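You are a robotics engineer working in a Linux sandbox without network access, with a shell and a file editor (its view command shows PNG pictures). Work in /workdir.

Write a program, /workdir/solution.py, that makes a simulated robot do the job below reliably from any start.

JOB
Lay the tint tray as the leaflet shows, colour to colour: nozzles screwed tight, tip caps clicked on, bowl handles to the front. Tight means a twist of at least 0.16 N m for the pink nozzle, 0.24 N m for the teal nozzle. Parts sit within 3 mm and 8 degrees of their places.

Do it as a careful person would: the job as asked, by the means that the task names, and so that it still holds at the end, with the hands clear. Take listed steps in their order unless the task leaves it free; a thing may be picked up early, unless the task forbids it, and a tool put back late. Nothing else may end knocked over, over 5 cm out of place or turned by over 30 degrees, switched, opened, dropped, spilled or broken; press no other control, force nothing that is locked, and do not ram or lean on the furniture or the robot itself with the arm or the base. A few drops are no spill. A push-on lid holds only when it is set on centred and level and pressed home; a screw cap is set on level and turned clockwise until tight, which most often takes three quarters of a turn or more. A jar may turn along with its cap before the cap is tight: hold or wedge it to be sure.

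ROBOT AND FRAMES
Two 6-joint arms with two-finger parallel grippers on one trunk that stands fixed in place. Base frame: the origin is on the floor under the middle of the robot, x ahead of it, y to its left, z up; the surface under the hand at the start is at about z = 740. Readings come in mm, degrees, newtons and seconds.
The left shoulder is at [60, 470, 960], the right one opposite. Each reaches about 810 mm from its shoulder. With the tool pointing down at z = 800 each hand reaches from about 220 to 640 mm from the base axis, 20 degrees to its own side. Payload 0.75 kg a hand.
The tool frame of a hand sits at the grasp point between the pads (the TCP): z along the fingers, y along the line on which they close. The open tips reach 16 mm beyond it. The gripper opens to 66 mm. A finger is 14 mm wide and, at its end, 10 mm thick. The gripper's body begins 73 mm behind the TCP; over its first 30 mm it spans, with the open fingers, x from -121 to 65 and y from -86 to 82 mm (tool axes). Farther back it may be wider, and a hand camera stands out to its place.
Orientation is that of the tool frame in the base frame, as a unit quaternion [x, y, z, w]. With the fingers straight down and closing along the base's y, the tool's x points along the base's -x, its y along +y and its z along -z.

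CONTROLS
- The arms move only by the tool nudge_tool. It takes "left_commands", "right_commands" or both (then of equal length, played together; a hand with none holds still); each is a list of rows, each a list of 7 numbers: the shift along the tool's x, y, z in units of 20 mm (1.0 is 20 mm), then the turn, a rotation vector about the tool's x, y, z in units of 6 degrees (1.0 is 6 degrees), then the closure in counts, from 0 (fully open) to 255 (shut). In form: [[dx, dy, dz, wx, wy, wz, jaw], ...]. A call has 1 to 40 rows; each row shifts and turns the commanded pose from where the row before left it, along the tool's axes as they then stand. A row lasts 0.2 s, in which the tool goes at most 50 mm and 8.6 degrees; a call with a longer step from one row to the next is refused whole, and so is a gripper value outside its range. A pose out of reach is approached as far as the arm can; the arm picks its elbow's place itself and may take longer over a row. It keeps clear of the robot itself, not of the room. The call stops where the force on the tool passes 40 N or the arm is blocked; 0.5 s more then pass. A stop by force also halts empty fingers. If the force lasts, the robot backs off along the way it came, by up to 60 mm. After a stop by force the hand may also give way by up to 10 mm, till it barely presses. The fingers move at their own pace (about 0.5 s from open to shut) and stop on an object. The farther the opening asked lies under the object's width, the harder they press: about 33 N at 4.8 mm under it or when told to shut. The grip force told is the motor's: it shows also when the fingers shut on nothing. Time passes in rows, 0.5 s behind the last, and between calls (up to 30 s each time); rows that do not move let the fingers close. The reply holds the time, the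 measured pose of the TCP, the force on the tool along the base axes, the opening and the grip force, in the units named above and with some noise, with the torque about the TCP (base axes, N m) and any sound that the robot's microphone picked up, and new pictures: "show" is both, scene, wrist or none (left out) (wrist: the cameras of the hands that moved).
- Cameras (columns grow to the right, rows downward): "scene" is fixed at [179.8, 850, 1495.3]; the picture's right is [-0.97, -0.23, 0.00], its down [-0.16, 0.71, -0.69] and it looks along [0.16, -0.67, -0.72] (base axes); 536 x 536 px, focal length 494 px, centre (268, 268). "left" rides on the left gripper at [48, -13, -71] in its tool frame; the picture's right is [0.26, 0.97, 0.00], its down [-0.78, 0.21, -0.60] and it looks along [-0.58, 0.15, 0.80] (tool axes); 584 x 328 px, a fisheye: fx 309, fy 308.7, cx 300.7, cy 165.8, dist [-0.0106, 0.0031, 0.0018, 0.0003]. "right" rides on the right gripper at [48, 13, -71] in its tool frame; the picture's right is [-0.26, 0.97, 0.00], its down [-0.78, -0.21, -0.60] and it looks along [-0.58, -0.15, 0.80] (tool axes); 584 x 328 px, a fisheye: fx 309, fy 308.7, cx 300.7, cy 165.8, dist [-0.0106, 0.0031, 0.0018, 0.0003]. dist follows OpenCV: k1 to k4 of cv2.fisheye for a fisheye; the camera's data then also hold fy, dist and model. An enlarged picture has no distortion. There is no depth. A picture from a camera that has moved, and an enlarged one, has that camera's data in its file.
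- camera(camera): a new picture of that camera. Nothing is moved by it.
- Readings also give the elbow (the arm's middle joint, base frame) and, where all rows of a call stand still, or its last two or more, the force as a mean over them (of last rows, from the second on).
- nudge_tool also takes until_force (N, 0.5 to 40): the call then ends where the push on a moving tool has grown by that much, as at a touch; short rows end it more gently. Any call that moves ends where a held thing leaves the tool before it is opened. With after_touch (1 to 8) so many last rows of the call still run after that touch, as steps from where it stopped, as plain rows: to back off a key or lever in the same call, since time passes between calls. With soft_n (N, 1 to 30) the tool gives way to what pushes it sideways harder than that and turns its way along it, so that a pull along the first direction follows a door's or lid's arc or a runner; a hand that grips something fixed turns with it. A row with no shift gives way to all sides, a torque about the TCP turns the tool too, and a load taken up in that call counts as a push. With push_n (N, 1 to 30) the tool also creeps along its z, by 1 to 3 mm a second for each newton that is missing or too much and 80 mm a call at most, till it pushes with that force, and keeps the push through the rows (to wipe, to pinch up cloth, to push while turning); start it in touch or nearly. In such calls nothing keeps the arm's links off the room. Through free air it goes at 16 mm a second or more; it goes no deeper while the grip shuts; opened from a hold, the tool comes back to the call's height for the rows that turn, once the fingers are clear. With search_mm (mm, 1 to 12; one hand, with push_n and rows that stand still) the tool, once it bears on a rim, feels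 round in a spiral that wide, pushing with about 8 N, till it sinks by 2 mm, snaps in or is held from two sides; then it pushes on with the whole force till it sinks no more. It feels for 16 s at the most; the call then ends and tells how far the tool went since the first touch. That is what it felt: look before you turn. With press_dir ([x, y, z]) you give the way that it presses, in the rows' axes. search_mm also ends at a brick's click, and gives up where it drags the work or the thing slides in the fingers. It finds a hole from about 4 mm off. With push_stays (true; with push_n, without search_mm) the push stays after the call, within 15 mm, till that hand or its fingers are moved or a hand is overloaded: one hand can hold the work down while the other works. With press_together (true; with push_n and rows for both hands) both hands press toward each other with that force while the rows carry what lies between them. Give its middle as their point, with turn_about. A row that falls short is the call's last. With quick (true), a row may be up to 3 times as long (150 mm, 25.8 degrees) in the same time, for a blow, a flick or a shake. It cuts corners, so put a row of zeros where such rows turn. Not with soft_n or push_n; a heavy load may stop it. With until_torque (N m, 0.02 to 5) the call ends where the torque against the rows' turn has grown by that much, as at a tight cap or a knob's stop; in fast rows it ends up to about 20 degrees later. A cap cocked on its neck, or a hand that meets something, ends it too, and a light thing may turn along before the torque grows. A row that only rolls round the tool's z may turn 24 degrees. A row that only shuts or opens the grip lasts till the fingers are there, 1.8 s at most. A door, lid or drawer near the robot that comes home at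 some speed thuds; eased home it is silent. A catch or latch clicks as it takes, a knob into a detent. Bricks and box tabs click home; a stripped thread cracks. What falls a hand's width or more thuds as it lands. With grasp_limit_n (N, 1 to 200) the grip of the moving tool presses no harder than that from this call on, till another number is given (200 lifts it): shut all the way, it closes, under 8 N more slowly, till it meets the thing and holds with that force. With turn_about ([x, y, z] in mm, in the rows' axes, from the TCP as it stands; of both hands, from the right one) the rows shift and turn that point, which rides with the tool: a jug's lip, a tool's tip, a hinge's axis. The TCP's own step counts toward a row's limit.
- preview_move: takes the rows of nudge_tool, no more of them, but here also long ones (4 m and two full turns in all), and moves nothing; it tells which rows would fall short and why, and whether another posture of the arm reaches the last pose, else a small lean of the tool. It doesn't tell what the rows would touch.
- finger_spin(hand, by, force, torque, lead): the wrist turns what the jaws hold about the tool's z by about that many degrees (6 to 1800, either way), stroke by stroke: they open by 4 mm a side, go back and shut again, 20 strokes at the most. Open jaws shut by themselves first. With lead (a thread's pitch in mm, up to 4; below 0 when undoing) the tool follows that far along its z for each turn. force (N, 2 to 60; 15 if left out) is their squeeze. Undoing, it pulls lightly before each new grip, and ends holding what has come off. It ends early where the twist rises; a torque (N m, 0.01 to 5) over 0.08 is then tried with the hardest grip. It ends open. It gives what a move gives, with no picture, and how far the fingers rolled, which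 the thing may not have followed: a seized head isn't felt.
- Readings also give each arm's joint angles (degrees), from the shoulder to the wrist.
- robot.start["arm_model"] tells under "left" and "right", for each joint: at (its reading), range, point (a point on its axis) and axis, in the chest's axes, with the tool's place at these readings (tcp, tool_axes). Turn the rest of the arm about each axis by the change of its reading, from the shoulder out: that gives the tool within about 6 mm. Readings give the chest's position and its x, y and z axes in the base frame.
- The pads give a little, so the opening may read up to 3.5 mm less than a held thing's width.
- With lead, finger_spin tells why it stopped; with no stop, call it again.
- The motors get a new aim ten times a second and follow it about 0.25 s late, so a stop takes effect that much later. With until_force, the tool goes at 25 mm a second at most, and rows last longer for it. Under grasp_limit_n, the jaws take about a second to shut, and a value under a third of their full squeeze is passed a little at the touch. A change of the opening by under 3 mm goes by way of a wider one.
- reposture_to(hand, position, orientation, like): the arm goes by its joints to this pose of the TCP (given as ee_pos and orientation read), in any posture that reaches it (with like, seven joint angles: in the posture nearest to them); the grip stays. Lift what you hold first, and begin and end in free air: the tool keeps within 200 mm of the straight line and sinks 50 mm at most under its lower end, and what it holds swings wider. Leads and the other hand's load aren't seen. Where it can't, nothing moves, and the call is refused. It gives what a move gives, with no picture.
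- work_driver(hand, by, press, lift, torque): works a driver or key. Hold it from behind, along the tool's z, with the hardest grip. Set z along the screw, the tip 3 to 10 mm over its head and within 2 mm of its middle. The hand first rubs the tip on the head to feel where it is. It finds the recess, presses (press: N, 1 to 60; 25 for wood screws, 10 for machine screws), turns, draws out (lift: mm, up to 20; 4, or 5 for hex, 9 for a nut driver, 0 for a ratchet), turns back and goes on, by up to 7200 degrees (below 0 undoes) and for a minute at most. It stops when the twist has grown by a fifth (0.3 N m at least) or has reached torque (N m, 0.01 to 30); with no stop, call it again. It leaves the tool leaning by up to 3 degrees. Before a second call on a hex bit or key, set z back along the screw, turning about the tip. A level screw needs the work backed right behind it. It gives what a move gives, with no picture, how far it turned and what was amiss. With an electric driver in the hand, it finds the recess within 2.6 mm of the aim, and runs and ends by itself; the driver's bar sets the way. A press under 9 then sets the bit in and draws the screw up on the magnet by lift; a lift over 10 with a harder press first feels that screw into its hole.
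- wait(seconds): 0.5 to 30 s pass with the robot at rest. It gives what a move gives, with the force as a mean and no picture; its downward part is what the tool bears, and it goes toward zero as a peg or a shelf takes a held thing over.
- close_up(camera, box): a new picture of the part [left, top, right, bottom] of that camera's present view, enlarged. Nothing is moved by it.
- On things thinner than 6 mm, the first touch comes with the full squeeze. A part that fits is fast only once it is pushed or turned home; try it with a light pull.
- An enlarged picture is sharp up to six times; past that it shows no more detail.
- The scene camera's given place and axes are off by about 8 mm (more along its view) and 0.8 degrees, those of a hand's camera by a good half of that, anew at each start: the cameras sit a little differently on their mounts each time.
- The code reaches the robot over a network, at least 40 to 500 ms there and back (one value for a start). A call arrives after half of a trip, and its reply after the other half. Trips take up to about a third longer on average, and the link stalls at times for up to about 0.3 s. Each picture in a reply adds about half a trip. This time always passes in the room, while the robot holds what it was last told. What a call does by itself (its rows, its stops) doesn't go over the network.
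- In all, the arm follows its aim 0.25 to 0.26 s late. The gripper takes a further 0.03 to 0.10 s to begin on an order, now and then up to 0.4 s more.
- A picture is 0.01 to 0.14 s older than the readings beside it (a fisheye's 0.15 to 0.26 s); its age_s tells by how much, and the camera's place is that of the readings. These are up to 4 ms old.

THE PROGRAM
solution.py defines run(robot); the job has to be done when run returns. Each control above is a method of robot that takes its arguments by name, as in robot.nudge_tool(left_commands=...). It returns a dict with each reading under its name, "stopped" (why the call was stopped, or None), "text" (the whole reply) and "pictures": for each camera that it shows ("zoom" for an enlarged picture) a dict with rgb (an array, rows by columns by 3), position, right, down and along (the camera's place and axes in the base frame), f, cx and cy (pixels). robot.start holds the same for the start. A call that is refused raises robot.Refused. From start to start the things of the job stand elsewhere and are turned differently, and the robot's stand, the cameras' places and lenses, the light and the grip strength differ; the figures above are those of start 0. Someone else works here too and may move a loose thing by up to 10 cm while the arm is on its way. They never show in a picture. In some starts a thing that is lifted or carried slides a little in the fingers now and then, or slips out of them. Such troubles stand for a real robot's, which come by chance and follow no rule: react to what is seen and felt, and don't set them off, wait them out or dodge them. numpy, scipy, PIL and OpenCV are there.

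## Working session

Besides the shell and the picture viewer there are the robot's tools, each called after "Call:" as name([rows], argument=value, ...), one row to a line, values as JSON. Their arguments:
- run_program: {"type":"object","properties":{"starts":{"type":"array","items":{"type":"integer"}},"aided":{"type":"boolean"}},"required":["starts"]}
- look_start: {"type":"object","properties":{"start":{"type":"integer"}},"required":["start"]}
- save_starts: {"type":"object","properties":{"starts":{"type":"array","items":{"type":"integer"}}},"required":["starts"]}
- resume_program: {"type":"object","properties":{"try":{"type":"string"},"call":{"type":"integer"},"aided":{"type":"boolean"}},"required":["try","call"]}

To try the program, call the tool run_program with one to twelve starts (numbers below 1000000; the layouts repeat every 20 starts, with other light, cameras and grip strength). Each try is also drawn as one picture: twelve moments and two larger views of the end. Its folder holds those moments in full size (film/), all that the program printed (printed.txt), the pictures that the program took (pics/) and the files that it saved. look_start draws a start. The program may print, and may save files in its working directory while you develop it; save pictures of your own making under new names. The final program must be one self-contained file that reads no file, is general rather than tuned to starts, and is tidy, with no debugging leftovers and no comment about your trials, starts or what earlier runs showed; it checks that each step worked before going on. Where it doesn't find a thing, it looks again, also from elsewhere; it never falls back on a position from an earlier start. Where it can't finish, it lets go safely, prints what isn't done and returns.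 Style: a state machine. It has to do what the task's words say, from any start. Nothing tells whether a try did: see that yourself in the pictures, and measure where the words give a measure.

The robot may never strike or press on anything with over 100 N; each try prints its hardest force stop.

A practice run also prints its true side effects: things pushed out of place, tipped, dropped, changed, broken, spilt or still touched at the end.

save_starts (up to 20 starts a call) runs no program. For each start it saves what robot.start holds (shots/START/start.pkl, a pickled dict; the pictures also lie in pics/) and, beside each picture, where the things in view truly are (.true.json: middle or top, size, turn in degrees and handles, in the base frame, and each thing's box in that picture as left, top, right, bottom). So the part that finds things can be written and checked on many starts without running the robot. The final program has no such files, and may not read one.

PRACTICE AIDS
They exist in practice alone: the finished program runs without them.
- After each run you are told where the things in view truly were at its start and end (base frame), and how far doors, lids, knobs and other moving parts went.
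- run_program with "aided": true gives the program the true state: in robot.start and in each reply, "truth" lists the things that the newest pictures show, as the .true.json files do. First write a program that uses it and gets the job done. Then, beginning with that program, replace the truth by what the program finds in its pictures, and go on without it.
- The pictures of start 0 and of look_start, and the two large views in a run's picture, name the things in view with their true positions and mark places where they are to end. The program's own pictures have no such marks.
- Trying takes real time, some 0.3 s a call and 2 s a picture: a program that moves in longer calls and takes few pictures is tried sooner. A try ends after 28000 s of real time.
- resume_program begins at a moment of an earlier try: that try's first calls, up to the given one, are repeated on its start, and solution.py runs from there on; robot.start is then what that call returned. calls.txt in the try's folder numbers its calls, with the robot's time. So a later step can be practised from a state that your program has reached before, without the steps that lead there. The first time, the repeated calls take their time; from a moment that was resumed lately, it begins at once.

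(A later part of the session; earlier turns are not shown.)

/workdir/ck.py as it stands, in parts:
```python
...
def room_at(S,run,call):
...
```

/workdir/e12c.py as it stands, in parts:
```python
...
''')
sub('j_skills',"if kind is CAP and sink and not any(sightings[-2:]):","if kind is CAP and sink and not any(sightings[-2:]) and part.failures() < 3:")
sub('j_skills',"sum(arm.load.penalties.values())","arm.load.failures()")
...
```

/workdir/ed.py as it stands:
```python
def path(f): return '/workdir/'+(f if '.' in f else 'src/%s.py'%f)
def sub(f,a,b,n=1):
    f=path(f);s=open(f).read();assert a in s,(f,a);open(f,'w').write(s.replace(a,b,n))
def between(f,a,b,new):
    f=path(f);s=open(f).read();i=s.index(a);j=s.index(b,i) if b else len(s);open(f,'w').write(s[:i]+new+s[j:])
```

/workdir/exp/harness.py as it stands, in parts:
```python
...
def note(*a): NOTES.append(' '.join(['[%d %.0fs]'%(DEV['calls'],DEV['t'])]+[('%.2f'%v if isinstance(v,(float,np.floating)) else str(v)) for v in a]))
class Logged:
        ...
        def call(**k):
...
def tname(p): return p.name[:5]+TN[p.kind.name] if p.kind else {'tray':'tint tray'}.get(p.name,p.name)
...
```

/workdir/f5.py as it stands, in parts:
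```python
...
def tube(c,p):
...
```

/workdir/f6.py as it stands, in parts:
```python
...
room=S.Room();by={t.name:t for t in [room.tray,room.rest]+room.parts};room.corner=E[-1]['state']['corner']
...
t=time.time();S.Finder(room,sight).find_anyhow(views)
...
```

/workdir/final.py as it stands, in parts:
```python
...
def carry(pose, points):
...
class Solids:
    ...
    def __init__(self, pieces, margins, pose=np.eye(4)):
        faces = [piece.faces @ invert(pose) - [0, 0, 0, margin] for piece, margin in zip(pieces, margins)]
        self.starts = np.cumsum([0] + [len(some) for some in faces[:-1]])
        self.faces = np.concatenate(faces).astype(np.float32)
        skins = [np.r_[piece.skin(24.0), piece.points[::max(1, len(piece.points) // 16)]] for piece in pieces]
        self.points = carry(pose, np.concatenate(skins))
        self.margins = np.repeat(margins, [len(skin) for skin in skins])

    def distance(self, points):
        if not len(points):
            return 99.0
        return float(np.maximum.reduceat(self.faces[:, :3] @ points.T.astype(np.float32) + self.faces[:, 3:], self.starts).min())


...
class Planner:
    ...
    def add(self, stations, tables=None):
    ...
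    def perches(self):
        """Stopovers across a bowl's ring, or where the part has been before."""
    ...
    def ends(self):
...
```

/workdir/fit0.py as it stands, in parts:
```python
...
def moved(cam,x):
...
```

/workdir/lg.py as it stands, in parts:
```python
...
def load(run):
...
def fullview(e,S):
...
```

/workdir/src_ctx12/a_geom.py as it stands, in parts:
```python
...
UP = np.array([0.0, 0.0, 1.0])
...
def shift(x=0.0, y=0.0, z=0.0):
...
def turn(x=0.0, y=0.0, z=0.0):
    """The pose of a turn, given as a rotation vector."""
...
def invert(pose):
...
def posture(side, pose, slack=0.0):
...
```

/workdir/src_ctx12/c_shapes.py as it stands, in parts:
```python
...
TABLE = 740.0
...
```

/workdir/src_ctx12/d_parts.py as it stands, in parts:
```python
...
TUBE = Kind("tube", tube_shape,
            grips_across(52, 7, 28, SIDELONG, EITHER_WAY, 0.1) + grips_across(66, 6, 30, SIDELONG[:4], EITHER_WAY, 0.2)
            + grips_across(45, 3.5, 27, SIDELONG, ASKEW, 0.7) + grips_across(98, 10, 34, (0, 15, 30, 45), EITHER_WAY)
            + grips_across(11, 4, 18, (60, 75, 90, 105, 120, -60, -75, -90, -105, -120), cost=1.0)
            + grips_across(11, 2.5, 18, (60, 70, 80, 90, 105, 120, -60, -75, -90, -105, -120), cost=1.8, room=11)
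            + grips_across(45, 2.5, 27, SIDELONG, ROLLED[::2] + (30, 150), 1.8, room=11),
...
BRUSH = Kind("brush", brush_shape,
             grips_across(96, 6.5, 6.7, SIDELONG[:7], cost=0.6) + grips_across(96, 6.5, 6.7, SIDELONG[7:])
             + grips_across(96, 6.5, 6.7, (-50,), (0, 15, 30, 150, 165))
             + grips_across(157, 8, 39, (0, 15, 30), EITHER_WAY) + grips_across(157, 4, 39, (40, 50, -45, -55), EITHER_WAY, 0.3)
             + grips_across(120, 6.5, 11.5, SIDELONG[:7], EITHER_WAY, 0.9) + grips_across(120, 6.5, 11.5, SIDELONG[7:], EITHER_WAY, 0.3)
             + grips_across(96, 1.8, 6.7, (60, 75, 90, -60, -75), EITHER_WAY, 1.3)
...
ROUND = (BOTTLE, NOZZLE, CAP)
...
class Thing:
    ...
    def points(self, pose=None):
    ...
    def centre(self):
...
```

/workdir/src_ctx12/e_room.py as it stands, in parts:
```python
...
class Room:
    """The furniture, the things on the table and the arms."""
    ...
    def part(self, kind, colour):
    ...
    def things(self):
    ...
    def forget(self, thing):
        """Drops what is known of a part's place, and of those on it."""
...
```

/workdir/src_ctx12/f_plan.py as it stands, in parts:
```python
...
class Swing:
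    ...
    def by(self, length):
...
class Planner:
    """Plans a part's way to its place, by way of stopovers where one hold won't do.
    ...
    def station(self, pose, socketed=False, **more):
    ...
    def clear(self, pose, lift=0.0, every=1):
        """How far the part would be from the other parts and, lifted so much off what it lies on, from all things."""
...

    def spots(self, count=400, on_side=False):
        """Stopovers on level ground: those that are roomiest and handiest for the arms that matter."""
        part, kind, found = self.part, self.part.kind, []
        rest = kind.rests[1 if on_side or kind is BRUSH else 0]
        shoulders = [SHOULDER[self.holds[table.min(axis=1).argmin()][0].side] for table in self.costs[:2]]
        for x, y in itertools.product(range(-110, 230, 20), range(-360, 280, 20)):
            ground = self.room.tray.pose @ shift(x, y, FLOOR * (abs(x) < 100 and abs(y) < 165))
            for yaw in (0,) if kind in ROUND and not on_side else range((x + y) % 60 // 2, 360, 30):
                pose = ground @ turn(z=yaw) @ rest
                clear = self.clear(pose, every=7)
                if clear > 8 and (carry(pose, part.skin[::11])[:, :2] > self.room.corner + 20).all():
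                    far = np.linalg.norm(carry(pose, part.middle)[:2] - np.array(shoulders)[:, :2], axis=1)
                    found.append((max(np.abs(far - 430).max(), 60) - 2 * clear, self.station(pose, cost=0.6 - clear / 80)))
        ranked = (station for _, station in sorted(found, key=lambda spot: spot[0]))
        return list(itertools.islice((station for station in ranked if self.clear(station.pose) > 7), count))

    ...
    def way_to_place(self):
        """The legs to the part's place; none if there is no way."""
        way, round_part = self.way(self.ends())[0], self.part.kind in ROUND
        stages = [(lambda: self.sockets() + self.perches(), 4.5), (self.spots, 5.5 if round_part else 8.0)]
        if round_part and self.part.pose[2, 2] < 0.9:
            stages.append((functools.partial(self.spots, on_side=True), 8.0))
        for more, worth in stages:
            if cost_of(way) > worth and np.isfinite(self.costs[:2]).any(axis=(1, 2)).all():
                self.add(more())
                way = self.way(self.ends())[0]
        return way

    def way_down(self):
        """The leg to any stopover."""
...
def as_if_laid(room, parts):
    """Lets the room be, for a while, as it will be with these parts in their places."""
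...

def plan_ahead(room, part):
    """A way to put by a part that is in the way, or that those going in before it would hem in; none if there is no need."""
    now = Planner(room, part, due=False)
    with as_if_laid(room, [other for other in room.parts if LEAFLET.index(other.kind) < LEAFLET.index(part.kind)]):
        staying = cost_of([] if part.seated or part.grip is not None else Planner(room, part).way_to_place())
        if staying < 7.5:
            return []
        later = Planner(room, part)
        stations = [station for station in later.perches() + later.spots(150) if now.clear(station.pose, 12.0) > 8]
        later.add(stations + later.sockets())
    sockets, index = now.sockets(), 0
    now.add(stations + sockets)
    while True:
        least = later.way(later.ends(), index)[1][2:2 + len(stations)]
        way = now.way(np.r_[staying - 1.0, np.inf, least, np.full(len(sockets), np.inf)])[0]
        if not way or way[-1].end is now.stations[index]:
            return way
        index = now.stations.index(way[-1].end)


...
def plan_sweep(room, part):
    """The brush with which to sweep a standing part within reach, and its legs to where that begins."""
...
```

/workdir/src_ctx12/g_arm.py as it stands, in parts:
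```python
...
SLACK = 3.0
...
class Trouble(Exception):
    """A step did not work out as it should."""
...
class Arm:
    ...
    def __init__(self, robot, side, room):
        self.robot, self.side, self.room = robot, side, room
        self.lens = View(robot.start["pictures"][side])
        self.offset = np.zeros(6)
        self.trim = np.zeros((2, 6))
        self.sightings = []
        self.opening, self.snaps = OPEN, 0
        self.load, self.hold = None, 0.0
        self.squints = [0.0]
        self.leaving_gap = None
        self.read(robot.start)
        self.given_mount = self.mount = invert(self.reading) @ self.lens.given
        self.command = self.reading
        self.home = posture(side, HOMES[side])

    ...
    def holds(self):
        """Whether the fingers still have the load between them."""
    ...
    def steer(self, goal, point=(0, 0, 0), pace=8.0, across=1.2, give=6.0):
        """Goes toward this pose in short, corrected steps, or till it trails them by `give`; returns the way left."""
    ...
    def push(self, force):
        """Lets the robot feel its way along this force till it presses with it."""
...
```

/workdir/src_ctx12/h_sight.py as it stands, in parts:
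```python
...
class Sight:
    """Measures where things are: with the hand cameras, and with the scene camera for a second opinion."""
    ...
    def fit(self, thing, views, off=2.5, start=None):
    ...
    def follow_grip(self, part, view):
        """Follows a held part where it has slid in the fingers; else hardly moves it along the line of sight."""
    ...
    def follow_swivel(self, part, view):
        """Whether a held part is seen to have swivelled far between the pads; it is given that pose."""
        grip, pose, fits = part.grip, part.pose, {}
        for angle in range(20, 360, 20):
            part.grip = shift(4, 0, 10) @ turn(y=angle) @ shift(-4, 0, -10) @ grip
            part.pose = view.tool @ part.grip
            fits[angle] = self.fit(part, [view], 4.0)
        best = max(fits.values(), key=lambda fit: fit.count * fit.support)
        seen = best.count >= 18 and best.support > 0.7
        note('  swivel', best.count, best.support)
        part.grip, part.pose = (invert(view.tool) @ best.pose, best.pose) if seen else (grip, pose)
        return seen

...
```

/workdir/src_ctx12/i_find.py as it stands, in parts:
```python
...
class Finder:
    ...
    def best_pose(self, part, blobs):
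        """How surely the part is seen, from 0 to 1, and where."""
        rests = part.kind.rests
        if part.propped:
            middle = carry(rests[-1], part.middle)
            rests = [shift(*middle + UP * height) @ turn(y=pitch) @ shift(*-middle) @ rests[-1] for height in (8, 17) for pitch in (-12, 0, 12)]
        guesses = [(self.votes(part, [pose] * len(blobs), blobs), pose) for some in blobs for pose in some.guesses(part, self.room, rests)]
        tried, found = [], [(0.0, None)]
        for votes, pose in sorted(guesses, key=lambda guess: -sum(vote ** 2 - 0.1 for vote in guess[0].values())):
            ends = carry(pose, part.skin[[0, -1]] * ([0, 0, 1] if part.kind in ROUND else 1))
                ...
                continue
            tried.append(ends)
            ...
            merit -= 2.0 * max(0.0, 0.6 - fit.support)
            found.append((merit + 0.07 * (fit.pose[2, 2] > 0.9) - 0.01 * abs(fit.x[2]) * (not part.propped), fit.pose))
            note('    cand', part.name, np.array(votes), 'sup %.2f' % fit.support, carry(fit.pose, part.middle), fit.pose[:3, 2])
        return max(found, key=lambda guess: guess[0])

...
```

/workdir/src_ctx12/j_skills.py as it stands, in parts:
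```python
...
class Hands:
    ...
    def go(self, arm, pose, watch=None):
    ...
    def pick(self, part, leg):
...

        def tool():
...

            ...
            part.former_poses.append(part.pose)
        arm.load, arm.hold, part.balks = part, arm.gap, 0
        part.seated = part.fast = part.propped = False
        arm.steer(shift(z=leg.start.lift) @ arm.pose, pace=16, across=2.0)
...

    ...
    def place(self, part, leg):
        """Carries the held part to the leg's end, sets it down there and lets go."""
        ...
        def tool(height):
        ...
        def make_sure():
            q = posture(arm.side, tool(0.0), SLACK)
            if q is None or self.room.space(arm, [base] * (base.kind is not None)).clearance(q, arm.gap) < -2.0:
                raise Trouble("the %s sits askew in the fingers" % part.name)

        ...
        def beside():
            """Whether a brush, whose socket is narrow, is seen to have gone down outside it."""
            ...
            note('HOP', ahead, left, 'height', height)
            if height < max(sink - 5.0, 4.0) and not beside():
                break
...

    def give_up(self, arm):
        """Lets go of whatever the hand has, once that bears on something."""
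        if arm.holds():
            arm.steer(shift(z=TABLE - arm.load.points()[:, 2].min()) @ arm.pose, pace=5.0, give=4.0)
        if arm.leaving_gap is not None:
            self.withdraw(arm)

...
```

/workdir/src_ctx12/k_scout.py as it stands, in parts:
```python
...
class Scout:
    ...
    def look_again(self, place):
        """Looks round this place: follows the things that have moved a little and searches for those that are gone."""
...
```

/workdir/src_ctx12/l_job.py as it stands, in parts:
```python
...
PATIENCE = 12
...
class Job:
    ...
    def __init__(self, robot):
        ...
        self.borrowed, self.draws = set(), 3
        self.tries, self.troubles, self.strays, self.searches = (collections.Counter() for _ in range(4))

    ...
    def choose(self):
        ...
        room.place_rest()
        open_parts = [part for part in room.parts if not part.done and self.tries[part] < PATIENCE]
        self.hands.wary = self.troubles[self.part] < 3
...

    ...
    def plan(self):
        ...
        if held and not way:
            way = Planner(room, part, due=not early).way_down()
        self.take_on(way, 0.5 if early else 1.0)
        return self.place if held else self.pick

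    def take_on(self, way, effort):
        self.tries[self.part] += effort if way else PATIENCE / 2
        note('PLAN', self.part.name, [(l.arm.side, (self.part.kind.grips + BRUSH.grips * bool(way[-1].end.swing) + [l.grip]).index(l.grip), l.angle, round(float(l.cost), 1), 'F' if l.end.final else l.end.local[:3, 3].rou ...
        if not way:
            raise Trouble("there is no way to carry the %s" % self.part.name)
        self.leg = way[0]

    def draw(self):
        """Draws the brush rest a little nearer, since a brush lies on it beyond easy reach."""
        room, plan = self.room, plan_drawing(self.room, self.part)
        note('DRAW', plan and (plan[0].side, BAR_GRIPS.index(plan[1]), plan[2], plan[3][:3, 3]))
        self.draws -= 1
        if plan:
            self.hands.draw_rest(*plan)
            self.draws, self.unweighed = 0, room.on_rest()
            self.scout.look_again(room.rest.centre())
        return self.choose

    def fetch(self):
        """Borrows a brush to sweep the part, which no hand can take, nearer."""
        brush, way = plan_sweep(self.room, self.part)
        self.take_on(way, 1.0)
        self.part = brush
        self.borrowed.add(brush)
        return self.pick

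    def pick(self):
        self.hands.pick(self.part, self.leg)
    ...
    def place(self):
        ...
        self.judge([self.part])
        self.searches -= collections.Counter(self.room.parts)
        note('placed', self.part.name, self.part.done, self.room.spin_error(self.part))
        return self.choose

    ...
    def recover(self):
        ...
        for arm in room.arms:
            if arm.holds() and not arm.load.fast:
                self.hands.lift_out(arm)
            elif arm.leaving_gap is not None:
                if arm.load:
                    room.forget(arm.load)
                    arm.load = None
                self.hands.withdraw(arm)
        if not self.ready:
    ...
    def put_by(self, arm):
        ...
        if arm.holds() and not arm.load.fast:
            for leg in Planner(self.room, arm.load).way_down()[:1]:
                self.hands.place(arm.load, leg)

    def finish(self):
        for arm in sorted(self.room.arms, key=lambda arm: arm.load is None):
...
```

```bash
cd /workdir && export OMP_NUM_THREADS=1 OPENBLAS_NUM_THREADS=1; cat > e13a.py <<'E'
from ed import *
sub('h_sight','''        """Whether a held part is seen to have swivelled far between the pads; it is given that pose."""
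        grip, pose, fits = part.grip, part.pose, {}
        for angle in range(20, 360, 20):
            part.grip = shift(4, 0, 10) @ turn(y=angle) @ shift(-4, 0, -10) @ grip
            part.pose = view.tool @ part.grip
            fits[angle] = self.fit(part, [view], 4.0)
        best = max(fits.values(), key=lambda fit: fit.count * fit.support)
''','''        """Whether a held part is seen to have sunk or swivelled far between the pads; it is given that pose."""
        grip, pose, fits = part.grip, part.pose, []
        sunk = [view.tool @ shift(*-view.tool[2, :3] * [drop, 0, drop]) @ grip for drop in (-6, 6, 12, 20)]
        swivelled = [view.tool @ shift(4, 0, 10) @ turn(y=angle) @ shift(-4, 0, -10) @ grip for angle in range(-90, 91, 20)]
        for part.pose in sunk + swivelled:
            part.grip = invert(view.tool) @ part.pose
            fits.append(self.fit(part, [view], 4.0))
        best = max(fits, key=lambda fit: fit.count * fit.support)
''')
sub('i_find','''            found.append((merit + 0.07 * (fit.pose[2, 2] > 0.9) - 0.01 * abs(fit.x[2]) * (not part.propped), fit.pose))
''','''            merit += 0.07 * (fit.pose[2, 2] > 0.9) - 0.13 * (fit.pose[2, 2] < -0.9)
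            found.append((merit - 0.01 * abs(fit.x[2]) * (not part.propped), fit.pose))
''')
sub('f_plan','''    def spots(self, count=400, on_side=False):
        """Stopovers on level ground: those that are roomiest and handiest for the arms that matter."""''','''    def spots(self, count=400, on_side=False, skip=0):
        """Stopovers on level ground: those that are roomiest and handiest for the arms that matter."""''')
sub('f_plan','''self.clear(station.pose) > 7), count))''','''self.clear(station.pose) > 7), skip, count))''')
sub('f_plan','''            stages.append((functools.partial(self.spots, on_side=True), 8.0))
''','''            stages.append((functools.partial(self.spots, on_side=True), 8.0))
        elif not round_part:
            stages.append((functools.partial(self.spots, None, skip=400), 25.0))
''')
sub('f_plan','''    sockets, index = now.sockets(), 0
''','''    for station, wanted in itertools.product(stations, tube_stopovers(room)):
        station.cost += 2.5 * (cdist(part.points(station.pose)[::9], wanted[::9]).min() < 30)
    sockets, index = now.sockets(), 0
''')
sub('f_plan','''def plan_ahead(room, part):''','''def tube_stopovers(room):
    """The room that the tubes will take up on their ways, as points."""
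    tubes = [part for part in room.things() if part.kind is TUBE and not part.done and not part.seated]
    with as_if_laid(room, [part for part in room.parts if part.kind in ROUND]):
        return [tube.points(leg.end.pose) for tube in tubes for leg in Planner(room, tube).way_to_place()[:-1]]


def plan_ahead(room, part):''')
sub('g_arm','''        self.load, self.hold = None, 0.0
''','''        self.load, self.hold, self.taken_at = None, 0.0, None
''')
sub('j_skills','''        arm.load, arm.hold, part.balks = part, arm.gap, 0
''','''        arm.load, arm.hold, arm.taken_at, part.balks = part, arm.gap, arm.pose, 0
''')
sub('j_skills','''            q = posture(arm.side, tool(0.0), SLACK)
''','''            q = posture(arm.side, tool(0.0 if sink else 3.5), SLACK)
''')
sub('j_skills','''            if height < max(sink - 5.0, 4.0) and not beside():''','''            if height < (max(sink - 5.0, 4.0) if sink else 4.0 + 3.0 * misses) and not beside():''')
sub('j_skills','''    def give_up(self, arm):
        """Lets go of whatever the hand has, once that bears on something."""
        if arm.holds():
            arm.steer(shift(z=TABLE - arm.load.points()[:, 2].min()) @ arm.pose, pace=5.0, give=4.0)
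''','''    def put_back(self, arm):
        """Lets the held part down where it was taken."""
        sag = max(TABLE - arm.load.points(arm.taken_at @ arm.load.grip)[:, 2].min(), 0.0)
        self.go(arm, shift(z=sag + 30.0) @ arm.taken_at)
        self.give_up(arm)

    def give_up(self, arm):
        """Lets go of whatever the hand has, once that bears on something."""
        if arm.holds() and not arm.load.fast:
            arm.steer(shift(z=TABLE - arm.load.points()[:, 2].min()) @ arm.pose, pace=5.0, give=4.0)
            arm.push(-UP * 3.0)
''')
sub('l_job','''        self.tries, self.troubles, self.strays, self.searches = (collections.Counter() for _ in range(4))''','''        self.tries, self.troubles, self.strays, self.searches, self.dead_ends = (collections.Counter() for _ in range(5))''')
sub('l_job','''if not part.done and self.tries[part] < PATIENCE]''','''if not part.done and self.tries[part] < PATIENCE and self.dead_ends[part] < 2]''')
sub('l_job','''            way = Planner(room, part, due=not early).way_down()
        self.take_on(way, 0.5 if early else 1.0)
        return self.place if held else self.pick

    def take_on(self, way, effort):
        self.tries[self.part] += effort if way else PATIENCE / 2
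        note('PLAN', self.part.name, [(l.arm.side, (self.part.kind.grips + BRUSH.grips * bool(way[-1].end.swing) + [l.grip]).index(l.grip), l.angle, round(float(l.cost), 1), 'F' if l.end.final else l.end.local[:3, 3].round()) for l in way])
        if not way:
            raise Trouble("there is no way to carry the %s" % self.part.name)
        self.leg = way[0]
''','''            way = Planner(room, part, due=not early).way_down()
        if not way:
            return self.put_back if held else self.put_off
        self.take_on(way, 0.5 if early else 1.0)
        return self.place if held else self.pick

    def take_on(self, way, effort):
        self.tries[self.part] += effort
        note('PLAN', self.part.name, [(l.arm.side, (self.part.kind.grips + BRUSH.grips * bool(way[-1].end.swing) + [l.grip]).index(l.grip), l.angle, round(float(l.cost), 1), 'F' if l.end.final else l.end.local[:3, 3].round()) for l in way])
        self.leg = way[0]

    def put_off(self):
        """A part to which there is no way is looked at afresh once; then it waits till another has been moved."""
        self.dead_ends[self.part] += 1
        if self.dead_ends[self.part] == 1:
            self.find_afresh(self.part)
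        return self.choose

    def put_back(self):
        """Returns a part that can't be set down anywhere else the way it is held."""
        self.tries[self.part] += 1
        self.hands.put_back(next(arm for arm in self.room.arms if arm.load))
        self.find_afresh(self.part)
        return self.choose

    def find_afresh(self, part):
        spot = part.centre()
        if not part.seated:
            self.room.forget(part)
        self.scout.look_again(spot)
''')
sub('l_job','''        brush, way = plan_sweep(self.room, self.part)
        self.take_on(way, 1.0)
''','''        brush, way = plan_sweep(self.room, self.part)
        if not way:
            return self.put_off
        self.take_on(way, 1.0)
''')
sub('l_job','''        self.searches -= collections.Counter(self.room.parts)
''','''        self.searches -= collections.Counter(self.room.parts)
        self.dead_ends &= collections.Counter(self.room.parts)
''')
sub('l_job','''            for leg in Planner(self.room, arm.load).way_down()[:1]:
                self.hands.place(arm.load, leg)

''','''            for leg in Planner(self.room, arm.load).way_down()[:1]:
                self.hands.place(arm.load, leg)

''')
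sub('l_job','''        if arm.holds() and not arm.load.fast:
            for leg in Planner(self.room, arm.load).way_down()[:1]:
                self.hands.place(arm.load, leg)
''','''        if arm.holds() and not arm.load.fast:
            way = Planner(self.room, arm.load).way_down()
            if way:
                self.hands.place(arm.load, way[0])
            else:
                self.hands.put_back(arm)
''')
E
python e13a.py && python bld.py z1 && cat > t13.py <<'E'
import numpy as np,lib0 as S,pickle
from lg import *
L=load('038_start21')
e=next(e for e in L if e['tag']=='view' and e['n']==201);print(e.keys(),e['state'].keys());print([ (f['name'],f['views'],f.keys()) for f in L if f['tag']=='fit' and 201 in f['views']][:1])
import inspect;print(inspect.getsource(fullview))
E
python t13.py; grep -n "def fullview" -B1 -A12 lg.py | head -5; ls f6.py && sed -n 1,40p f6.py
```

```text
dict_keys(['tag', 'n', 'side', 'png', 'pose', 'f', 'c', 'state', 'truth', 'rgb']) dict_keys(['corner', 'things', 'arms'])
[('teal bottle', [201], dict_keys(['tag', 'name', 'views', 'before', 'pose', 'count', 'support']))]
def fullview(e,S):
    if e['side']=='scene': return toview(e,S)
    v=toview(e,S);d=e['state']['arms'][e['side']];P=S.forward(e['side'],d['angles']+d['offset'])
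    v.fingers=S.patches(v,P,S.hand_shape(e['side'],d['gap'])[:2],1.5*v.scale_at(P[:3,3]));v.n=e['n'];v.tool=P;return v

40-    return im
41:def fullview(e,S):
42-    if e['side']=='scene': return toview(e,S)
43-    v=toview(e,S);d=e['state']['arms'][e['side']];P=S.forward(e['side'],d['angles']+d['offset'])
44-    v.fingers=S.patches(v,P,S.hand_shape(e['side'],d['gap'])[:2],1.5*v.scale_at(P[:3,3]));v.n=e['n'];v.tool=P;return v
f6.py
"""f6.py RUN PART calls...: the finder on logged views"""
import sys,time,numpy as np,lib0 as S
from lg import *
import lay
np.set_printoptions(precision=2,suppress=True,linewidth=170)
S.note=lambda *a:print(*[round(x,2) if isinstance(x,float) else x for x in a])
run,name,*calls=sys.argv[1:];L=load(run);E=[e for e in L if e['tag']=='view' and str(e['n']) in calls]
room=S.Room();by={t.name:t for t in [room.tray,room.rest]+room.parts};room.corner=E[-1]['state']['corner']
for k,d in E[-1]['state']['things'].items(): vars(by[k]).update(d)
for f in L:
    if f['tag']=='fit' and E[-1]['n'] in f['views'] and f['support']>.5 and f['name']!=name and by[f['name']].pose is not None: by[f['name']].pose=f['pose']
views=[fullview(e,S) for e in E]
for v in views: v.doubt=1.5
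p=by[name];room.forget(p);sight=S.Sight.__new__(S.Sight);sight.room=room
for q in room.parts:
    if q.pose is None and q is not p: room.parts.remove(q)
t=time.time();S.Finder(room,sight).find_anyhow(views)
print('->',p.pose is not None and (p.centre(),p.pose[:3,2],S.heading(p.pose[:3,0]),p.propped),[{k:e['truth'][lay.tname(p)].get(k) for k in('centre','yaw','tilt')} for e in E if lay.tname(p) in e['truth']][-1:],'%.0fs'%(time.time()-t))
if p.pose is not None: mont([overlay(S,v,p.pose,p.pieces,None,sight.blockers(v,p)) for v in views],'pics/t.png',3,400)
import os
if os.environ.get('G'):
    x,y,z,yaw,pitch=map(float,os.environ['G'].split());p.pose=S.shift(x,y,z)@S.turn(z=yaw)@S.turn(y=90+pitch)@S.shift(z=-95);p.propped=True
    f=sight.fit(p,views,6.0);print(f.found,f.expected,S.carry(f.pose,p.middle),f.pose[:3,2],f.pose[:3,1]);p.pose=None
    B=[S.Blobs(v,p.colour,sight.blockers(v,None)) for v in views];F=S.Finder(room,sight);print(F.votes(p,[f.seen_in(k) for k in range(len(B))],B))
    mont([overlay(S,v,f.seen_in(k),p.pieces,None,sight.blockers(v,p)) for k,v in enumerate(views)]+[np.uint8(np.dstack([b.labels>0,b.free*.3,b.free*.3])*255) for b in B],'pics/t.png',3,400)
```

```bash
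cd /workdir && export OMP_NUM_THREADS=1 OPENBLAS_NUM_THREADS=1; (ONLY=brush,tube timeout 280 python p1.py 14 > o14.txt 2>&1 &) ; ONLY=brush,tube timeout 280 python p1.py 8 1; sleep 1; cat o14.txt
```

```text
14 [p l11>-29,88,21 6] |tub p:5.9(r9>-38,-80,26 l0>s) t:6.0(r9>-37,-80,26 r0>s) |bru t:8.7 p:2.7 87s
```

```bash
cd /workdir && export OMP_NUM_THREADS=1 OPENBLAS_NUM_THREADS=1; cat > f7.py <<'E'
"""f7.py RUN call...: follow_grip on logged views"""
import sys,numpy as np,lib0 as S,lay
from lg import *
np.set_printoptions(precision=2,suppress=True,linewidth=170)
S.note=lambda *a:print(*[round(x,2) if isinstance(x,float) else x for x in a])
L=load(sys.argv[1])
for n in map(int,sys.argv[2:]):
    e=next(e for e in L if e['tag']=='view' and e['n']==n)
    room=S.Room();by={t.name:t for t in [room.tray,room.rest]+room.parts};room.corner=e['state']['corner']
    for k,d in e['state']['things'].items(): vars(by[k]).update(d)
    p=next(t for t in room.parts if t.grip is not None);v=fullview(e,S);v.load=p;v.doubt=.7
    sight=S.Sight.__new__(S.Sight);sight.room=room
    for off in (1,2.5,6):
        f=sight.fit(p,[v],off);print('  ',off,f.count,round(f.support,2),f.x[:6])
    c=p.centre();f=sight.follow_grip(p,v);t=e['truth'].get(lay.tname(p),{})
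    print(n,p.name,f.count,round(f.support,2),'from',c,'to',p.centre(),p.pose[:3,2],'true',t.get('centre'),t.get('tilt'))
E
python f7.py 038_start21 201; python f7.py 038_start28 464 498 500; python f6.py 038_start28 'pink tip cap' 56 57 58 59 60 61 62 63 64 65 | tail -9 | cut -c1-200
```

```text
   1 3 0.03 [-0.02 -0.51 -0.    0.17 -0.05 -0.08]
   2.5 4 0.04 [-0.22 -1.01 -0.02  1.32 -0.47 -0.71]
   6 10 0.12 [ 5.39  0.48  6.69 -4.39 -2.32  2.21]
  swivel 107 0.96
201 teal bottle 108 0.96 from [ 665.3  -155.64  827.39] to [ 666.1  -155.78  805.25] [-0.01  0.03  1.  ] true [663.0, -158.0, 804.0] 2
   1 50 0.78 [ 1.17  0.32 -0.28 -0.09  1.91  0.09]
   2.5 57 0.92 [ 1.68  0.55 -2.36  2.15  1.89  0.48]
   6 56 1.0 [ 2.74  0.58 -6.89  7.91  1.91  2.13]
464 pink tube 59 1.0 from [228.07 -87.03 778.85] to [232.77 -88.65 783.98] [ 0.01 -1.   -0.07] true [231.0, -89.0, 780.0] 93
   1 3 0.11 [ 0.86  0.41  0.2   0.02  0.09 -0.03]
   2.5 7 0.39 [-2.    0.28 -0.56  0.04  2.29  0.14]
   6 7 0.35 [-2.41 -0.07 -0.68  0.27  0.36  0.84]
  swivel 31 1.0
498 pink tube 31 1.0 from [265.24 127.91 898.62] to [305.9  131.77 874.96] [ 0.11  0.79 -0.6 ] true [312.0, 138.0, 867.0] 126
   1 0 0.0 [0. 0. 0. 0. 0. 0.]
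   2.5 37 0.49 [ 2.67  1.2  -1.02 -2.28  5.49  1.02]
   6 40 0.53 [ 2.31  0.6  -4.94  0.44  9.97  7.06]
  swivel 65 0.88
500 pink tube 66 0.87 from [305.72 132.17 776.12] to [293.17 136.73 783.89] [-0.16  0.88 -0.44] true [301.0, 144.0, 777.0] 116
    cand pink tube [0.67 0.  ] sup 0.24 [462.95 -68.22 768.85] [-0.94 -0.33 -0.07]
  find pink tube 0.72 0.0
    cand teal nozzle [0.76 0.39 0.  ] sup 0.30 [304.36 -58.89 759.18] [-0.54 -0.74 -0.41]
    cand teal nozzle [0.75 0.39 0.  ] sup 0.32 [311.42 -60.3  758.86] [-0.1  -0.89 -0.45]
    cand teal nozzle [0.73 0.47 0.09] sup 0.30 [298.18 -63.02 754.66] [-0.75 -0.57 -0.33]
    cand teal nozzle [0.74 0.36 0.  ] sup 0.24 [307.59 -70.05 761.25] [-0.11 -0.97 -0.2 ]
    cand teal nozzle [0.74 0.38 0.  ] sup 0.30 [313.82 -55.22 759.65] [-0.06 -0.86 -0.5 ]
  find teal nozzle 0.72 0.0
-> (array([406.94, -32.46, 748.68]), array([-0., -0.,  1.]), 75.88202022634341, False) [{'centre': [410.0, -38.0, 749.0], 'yaw': -95.0, 'tilt': 0}] 29s
```

```bash
cd /workdir && export OMP_NUM_THREADS=1 OPENBLAS_NUM_THREADS=1; cat > e13b.py <<'E'
from ed import *
sub('h_sight','for drop in (-6, 6, 12, 20)]','for drop in (-6, 6, 12, 19, 27)]')
sub('f_plan','''    """The room that the tubes will take up on their ways, as points."""
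    tubes = [part for part in room.things() if part.kind is TUBE and not part.done and not part.seated]
    with as_if_laid(room, [part for part in room.parts if part.kind in ROUND]):
        return [tube.points(leg.end.pose) for tube in tubes for leg in Planner(room, tube).way_to_place()[:-1]]
''','''    """The tubes, as points, on those perches that they will need on their ways."""
    found = []
    with as_if_laid(room, [part for part in room.parts if part.kind in ROUND]):
        for tube in [part for part in room.things() if part.kind is TUBE and not part.seated]:
            planner = Planner(room, tube)
            planner.add(planner.perches())
            found += [tube.points(leg.end.pose) for leg in planner.way(planner.ends())[0][:-1]]
    return found
''')
E
python e13b.py && python bld.py z1 && python names.py final.py; cat > p6.py <<'E'
import sys,time,cProfile,pstats,numpy as np,lib0 as S,dbg,ck
room,by,c=ck.room_at(S,'038_start54',118);p=by['teal brush']
t=time.time();w=S.plan_ahead(room,p);print(time.time()-t,[(l.arm.side,p.kind.grips.index(l.grip),round(l.cost,1),S.carry(l.end.local,p.middle).round()) for l in w])
E
cat > p7.py <<'E'
import sys,time,cProfile,pstats,numpy as np,lib0 as S,dbg,ck
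room,by,c=ck.room_at(S,'038_start28',440);p=by['pink tube']
pr=cProfile.Profile();pr.enable()
t=time.time();w=S.Planner(room,p).way_to_place();pr.disable();print(time.time()-t,[(l.arm.side,p.kind.grips.index(l.grip),round(l.cost,1),S.carry(l.end.local,p.middle).round()) for l in w])
pstats.Stats(pr).sort_stats('cumtime').print_stats(14)
E
(timeout 200 python p6.py > o6.txt 2>&1 &); timeout 200 python p7.py | cut -c1-150 | grep -v '^$' | head -24; sleep 2; cat o6.txt
```

```text
undefined {}
unused [] []
43.67501401901245 [('left', 53, np.float64(14.5), array([ 150., -160.,   10.])), ('left', 2, np.float64(4.3), array([66., 92., 67.]))]
         1996785 function calls in 43.669 seconds
   Ordered by: cumulative time
   List reduced from 212 to 14 due to restriction <14>
   ncalls  tottime  percall  cumtime  percall filename:lineno(function)
        1    0.003    0.003   40.595   40.595 /workdir/lib0.py:1095(way_to_place)
        3   11.849    3.950   35.642   11.881 /workdir/lib0.py:1030(way)
    13544    0.106    0.000   22.807    0.002 /workdir/lib0.py:1022(check)
     5013    0.144    0.000   22.683    0.005 /workdir/lib0.py:995(crowding)
     5013    0.091    0.000   19.822    0.004 /workdir/lib0.py:892(crowding_cost)
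     5565    2.495    0.000   19.730    0.004 /workdir/lib0.py:852(clearance)
     5565    2.547    0.000   10.713    0.002 /workdir/lib0.py:717(distance)
     5550    7.855    0.001    7.855    0.001 {method 'reduceat' of 'numpy.ufunc' objects}
   102068    5.877    0.000    5.877    0.000 {method 'reduce' of 'numpy.ufunc' objects}
    57177    0.193    0.000    4.266    0.000 {method 'min' of 'numpy.ndarray' objects}
     5961    0.031    0.000    3.741    0.001 /workdir/lib0.py:918(approach)
     5961    0.234    0.000    3.710    0.001 /workdir/lib0.py:882(approach)
        1    0.044    0.044    3.077    3.077 /workdir/lib0.py:956(__init__)
7.57322883605957 [('left', 43, np.float64(13.8), array([-30., -88.,  22.]))]
```

```bash
cd /workdir && export OMP_NUM_THREADS=1 OPENBLAS_NUM_THREADS=1; cat > e13c.py <<'E'
from ed import *
sub('e_room','''        self.starts = np.cumsum([0] + [len(some) for some in faces[:-1]])
''','''        self.spans = list(itertools.pairwise(np.cumsum([0] + [len(some) for some in faces])))
''')
sub('e_room','''        return float(np.maximum.reduceat(self.faces[:, :3] @ points.T.astype(np.float32) + self.faces[:, 3:], self.starts).min())
''','''        beyond = self.faces[:, :3] @ points.T.astype(np.float32, order="C") + self.faces[:, 3:]
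        return float(min(beyond[first:last].max(axis=0).min() for first, last in self.spans))
''')
E
python e13c.py && python bld.py z1 && timeout 200 python p7.py | cut -c1-150 | grep -v '^$' | head -14; python --version; head -c 600 final.py
```

```text
30.312091588974 [('left', 53, np.float64(14.5), array([ 150., -160.,   10.])), ('left', 2, np.float64(4.3), array([66., 92., 67.]))]
         2218801 function calls in 30.308 seconds
   Ordered by: cumulative time
   List reduced from 212 to 14 due to restriction <14>
   ncalls  tottime  percall  cumtime  percall filename:lineno(function)
        1    0.003    0.003   28.940   28.940 /workdir/lib0.py:1096(way_to_place)
        3   10.916    3.639   25.209    8.403 /workdir/lib0.py:1031(way)
    13544    0.079    0.000   11.900    0.001 /workdir/lib0.py:1023(check)
     5013    0.119    0.000   11.807    0.002 /workdir/lib0.py:996(crowding)
     5013    0.061    0.000    9.525    0.002 /workdir/lib0.py:893(crowding_cost)
     5565    1.849    0.000    9.463    0.002 /workdir/lib0.py:853(clearance)
   163118    5.561    0.000    5.561    0.000 {method 'reduce' of 'numpy.ufunc' objects}
    84927    0.158    0.000    3.919    0.000 {method 'min' of 'numpy.ndarray' objects}
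Python 3.13.15
"""Lays the tint tray: bottles, nozzles, tip caps, tubes, brushes and bowls, in the leaflet's order.

Units are mm, degrees and newtons; poses are 4 x 4 matrices in the base frame.
"""
import collections
import contextlib
import dataclasses
import functools
import itertools

import cv2
import numpy as np
from scipy.ndimage import gaussian_filter1d, maximum_filter1d, median_filter
from scipy.optimize import least_squares
from scipy.spatial import ConvexHull, cKDTree
from scipy.spatial.distance import cdist
from scipy.spatial.transform import Rotation

# -----------------------------------------
```

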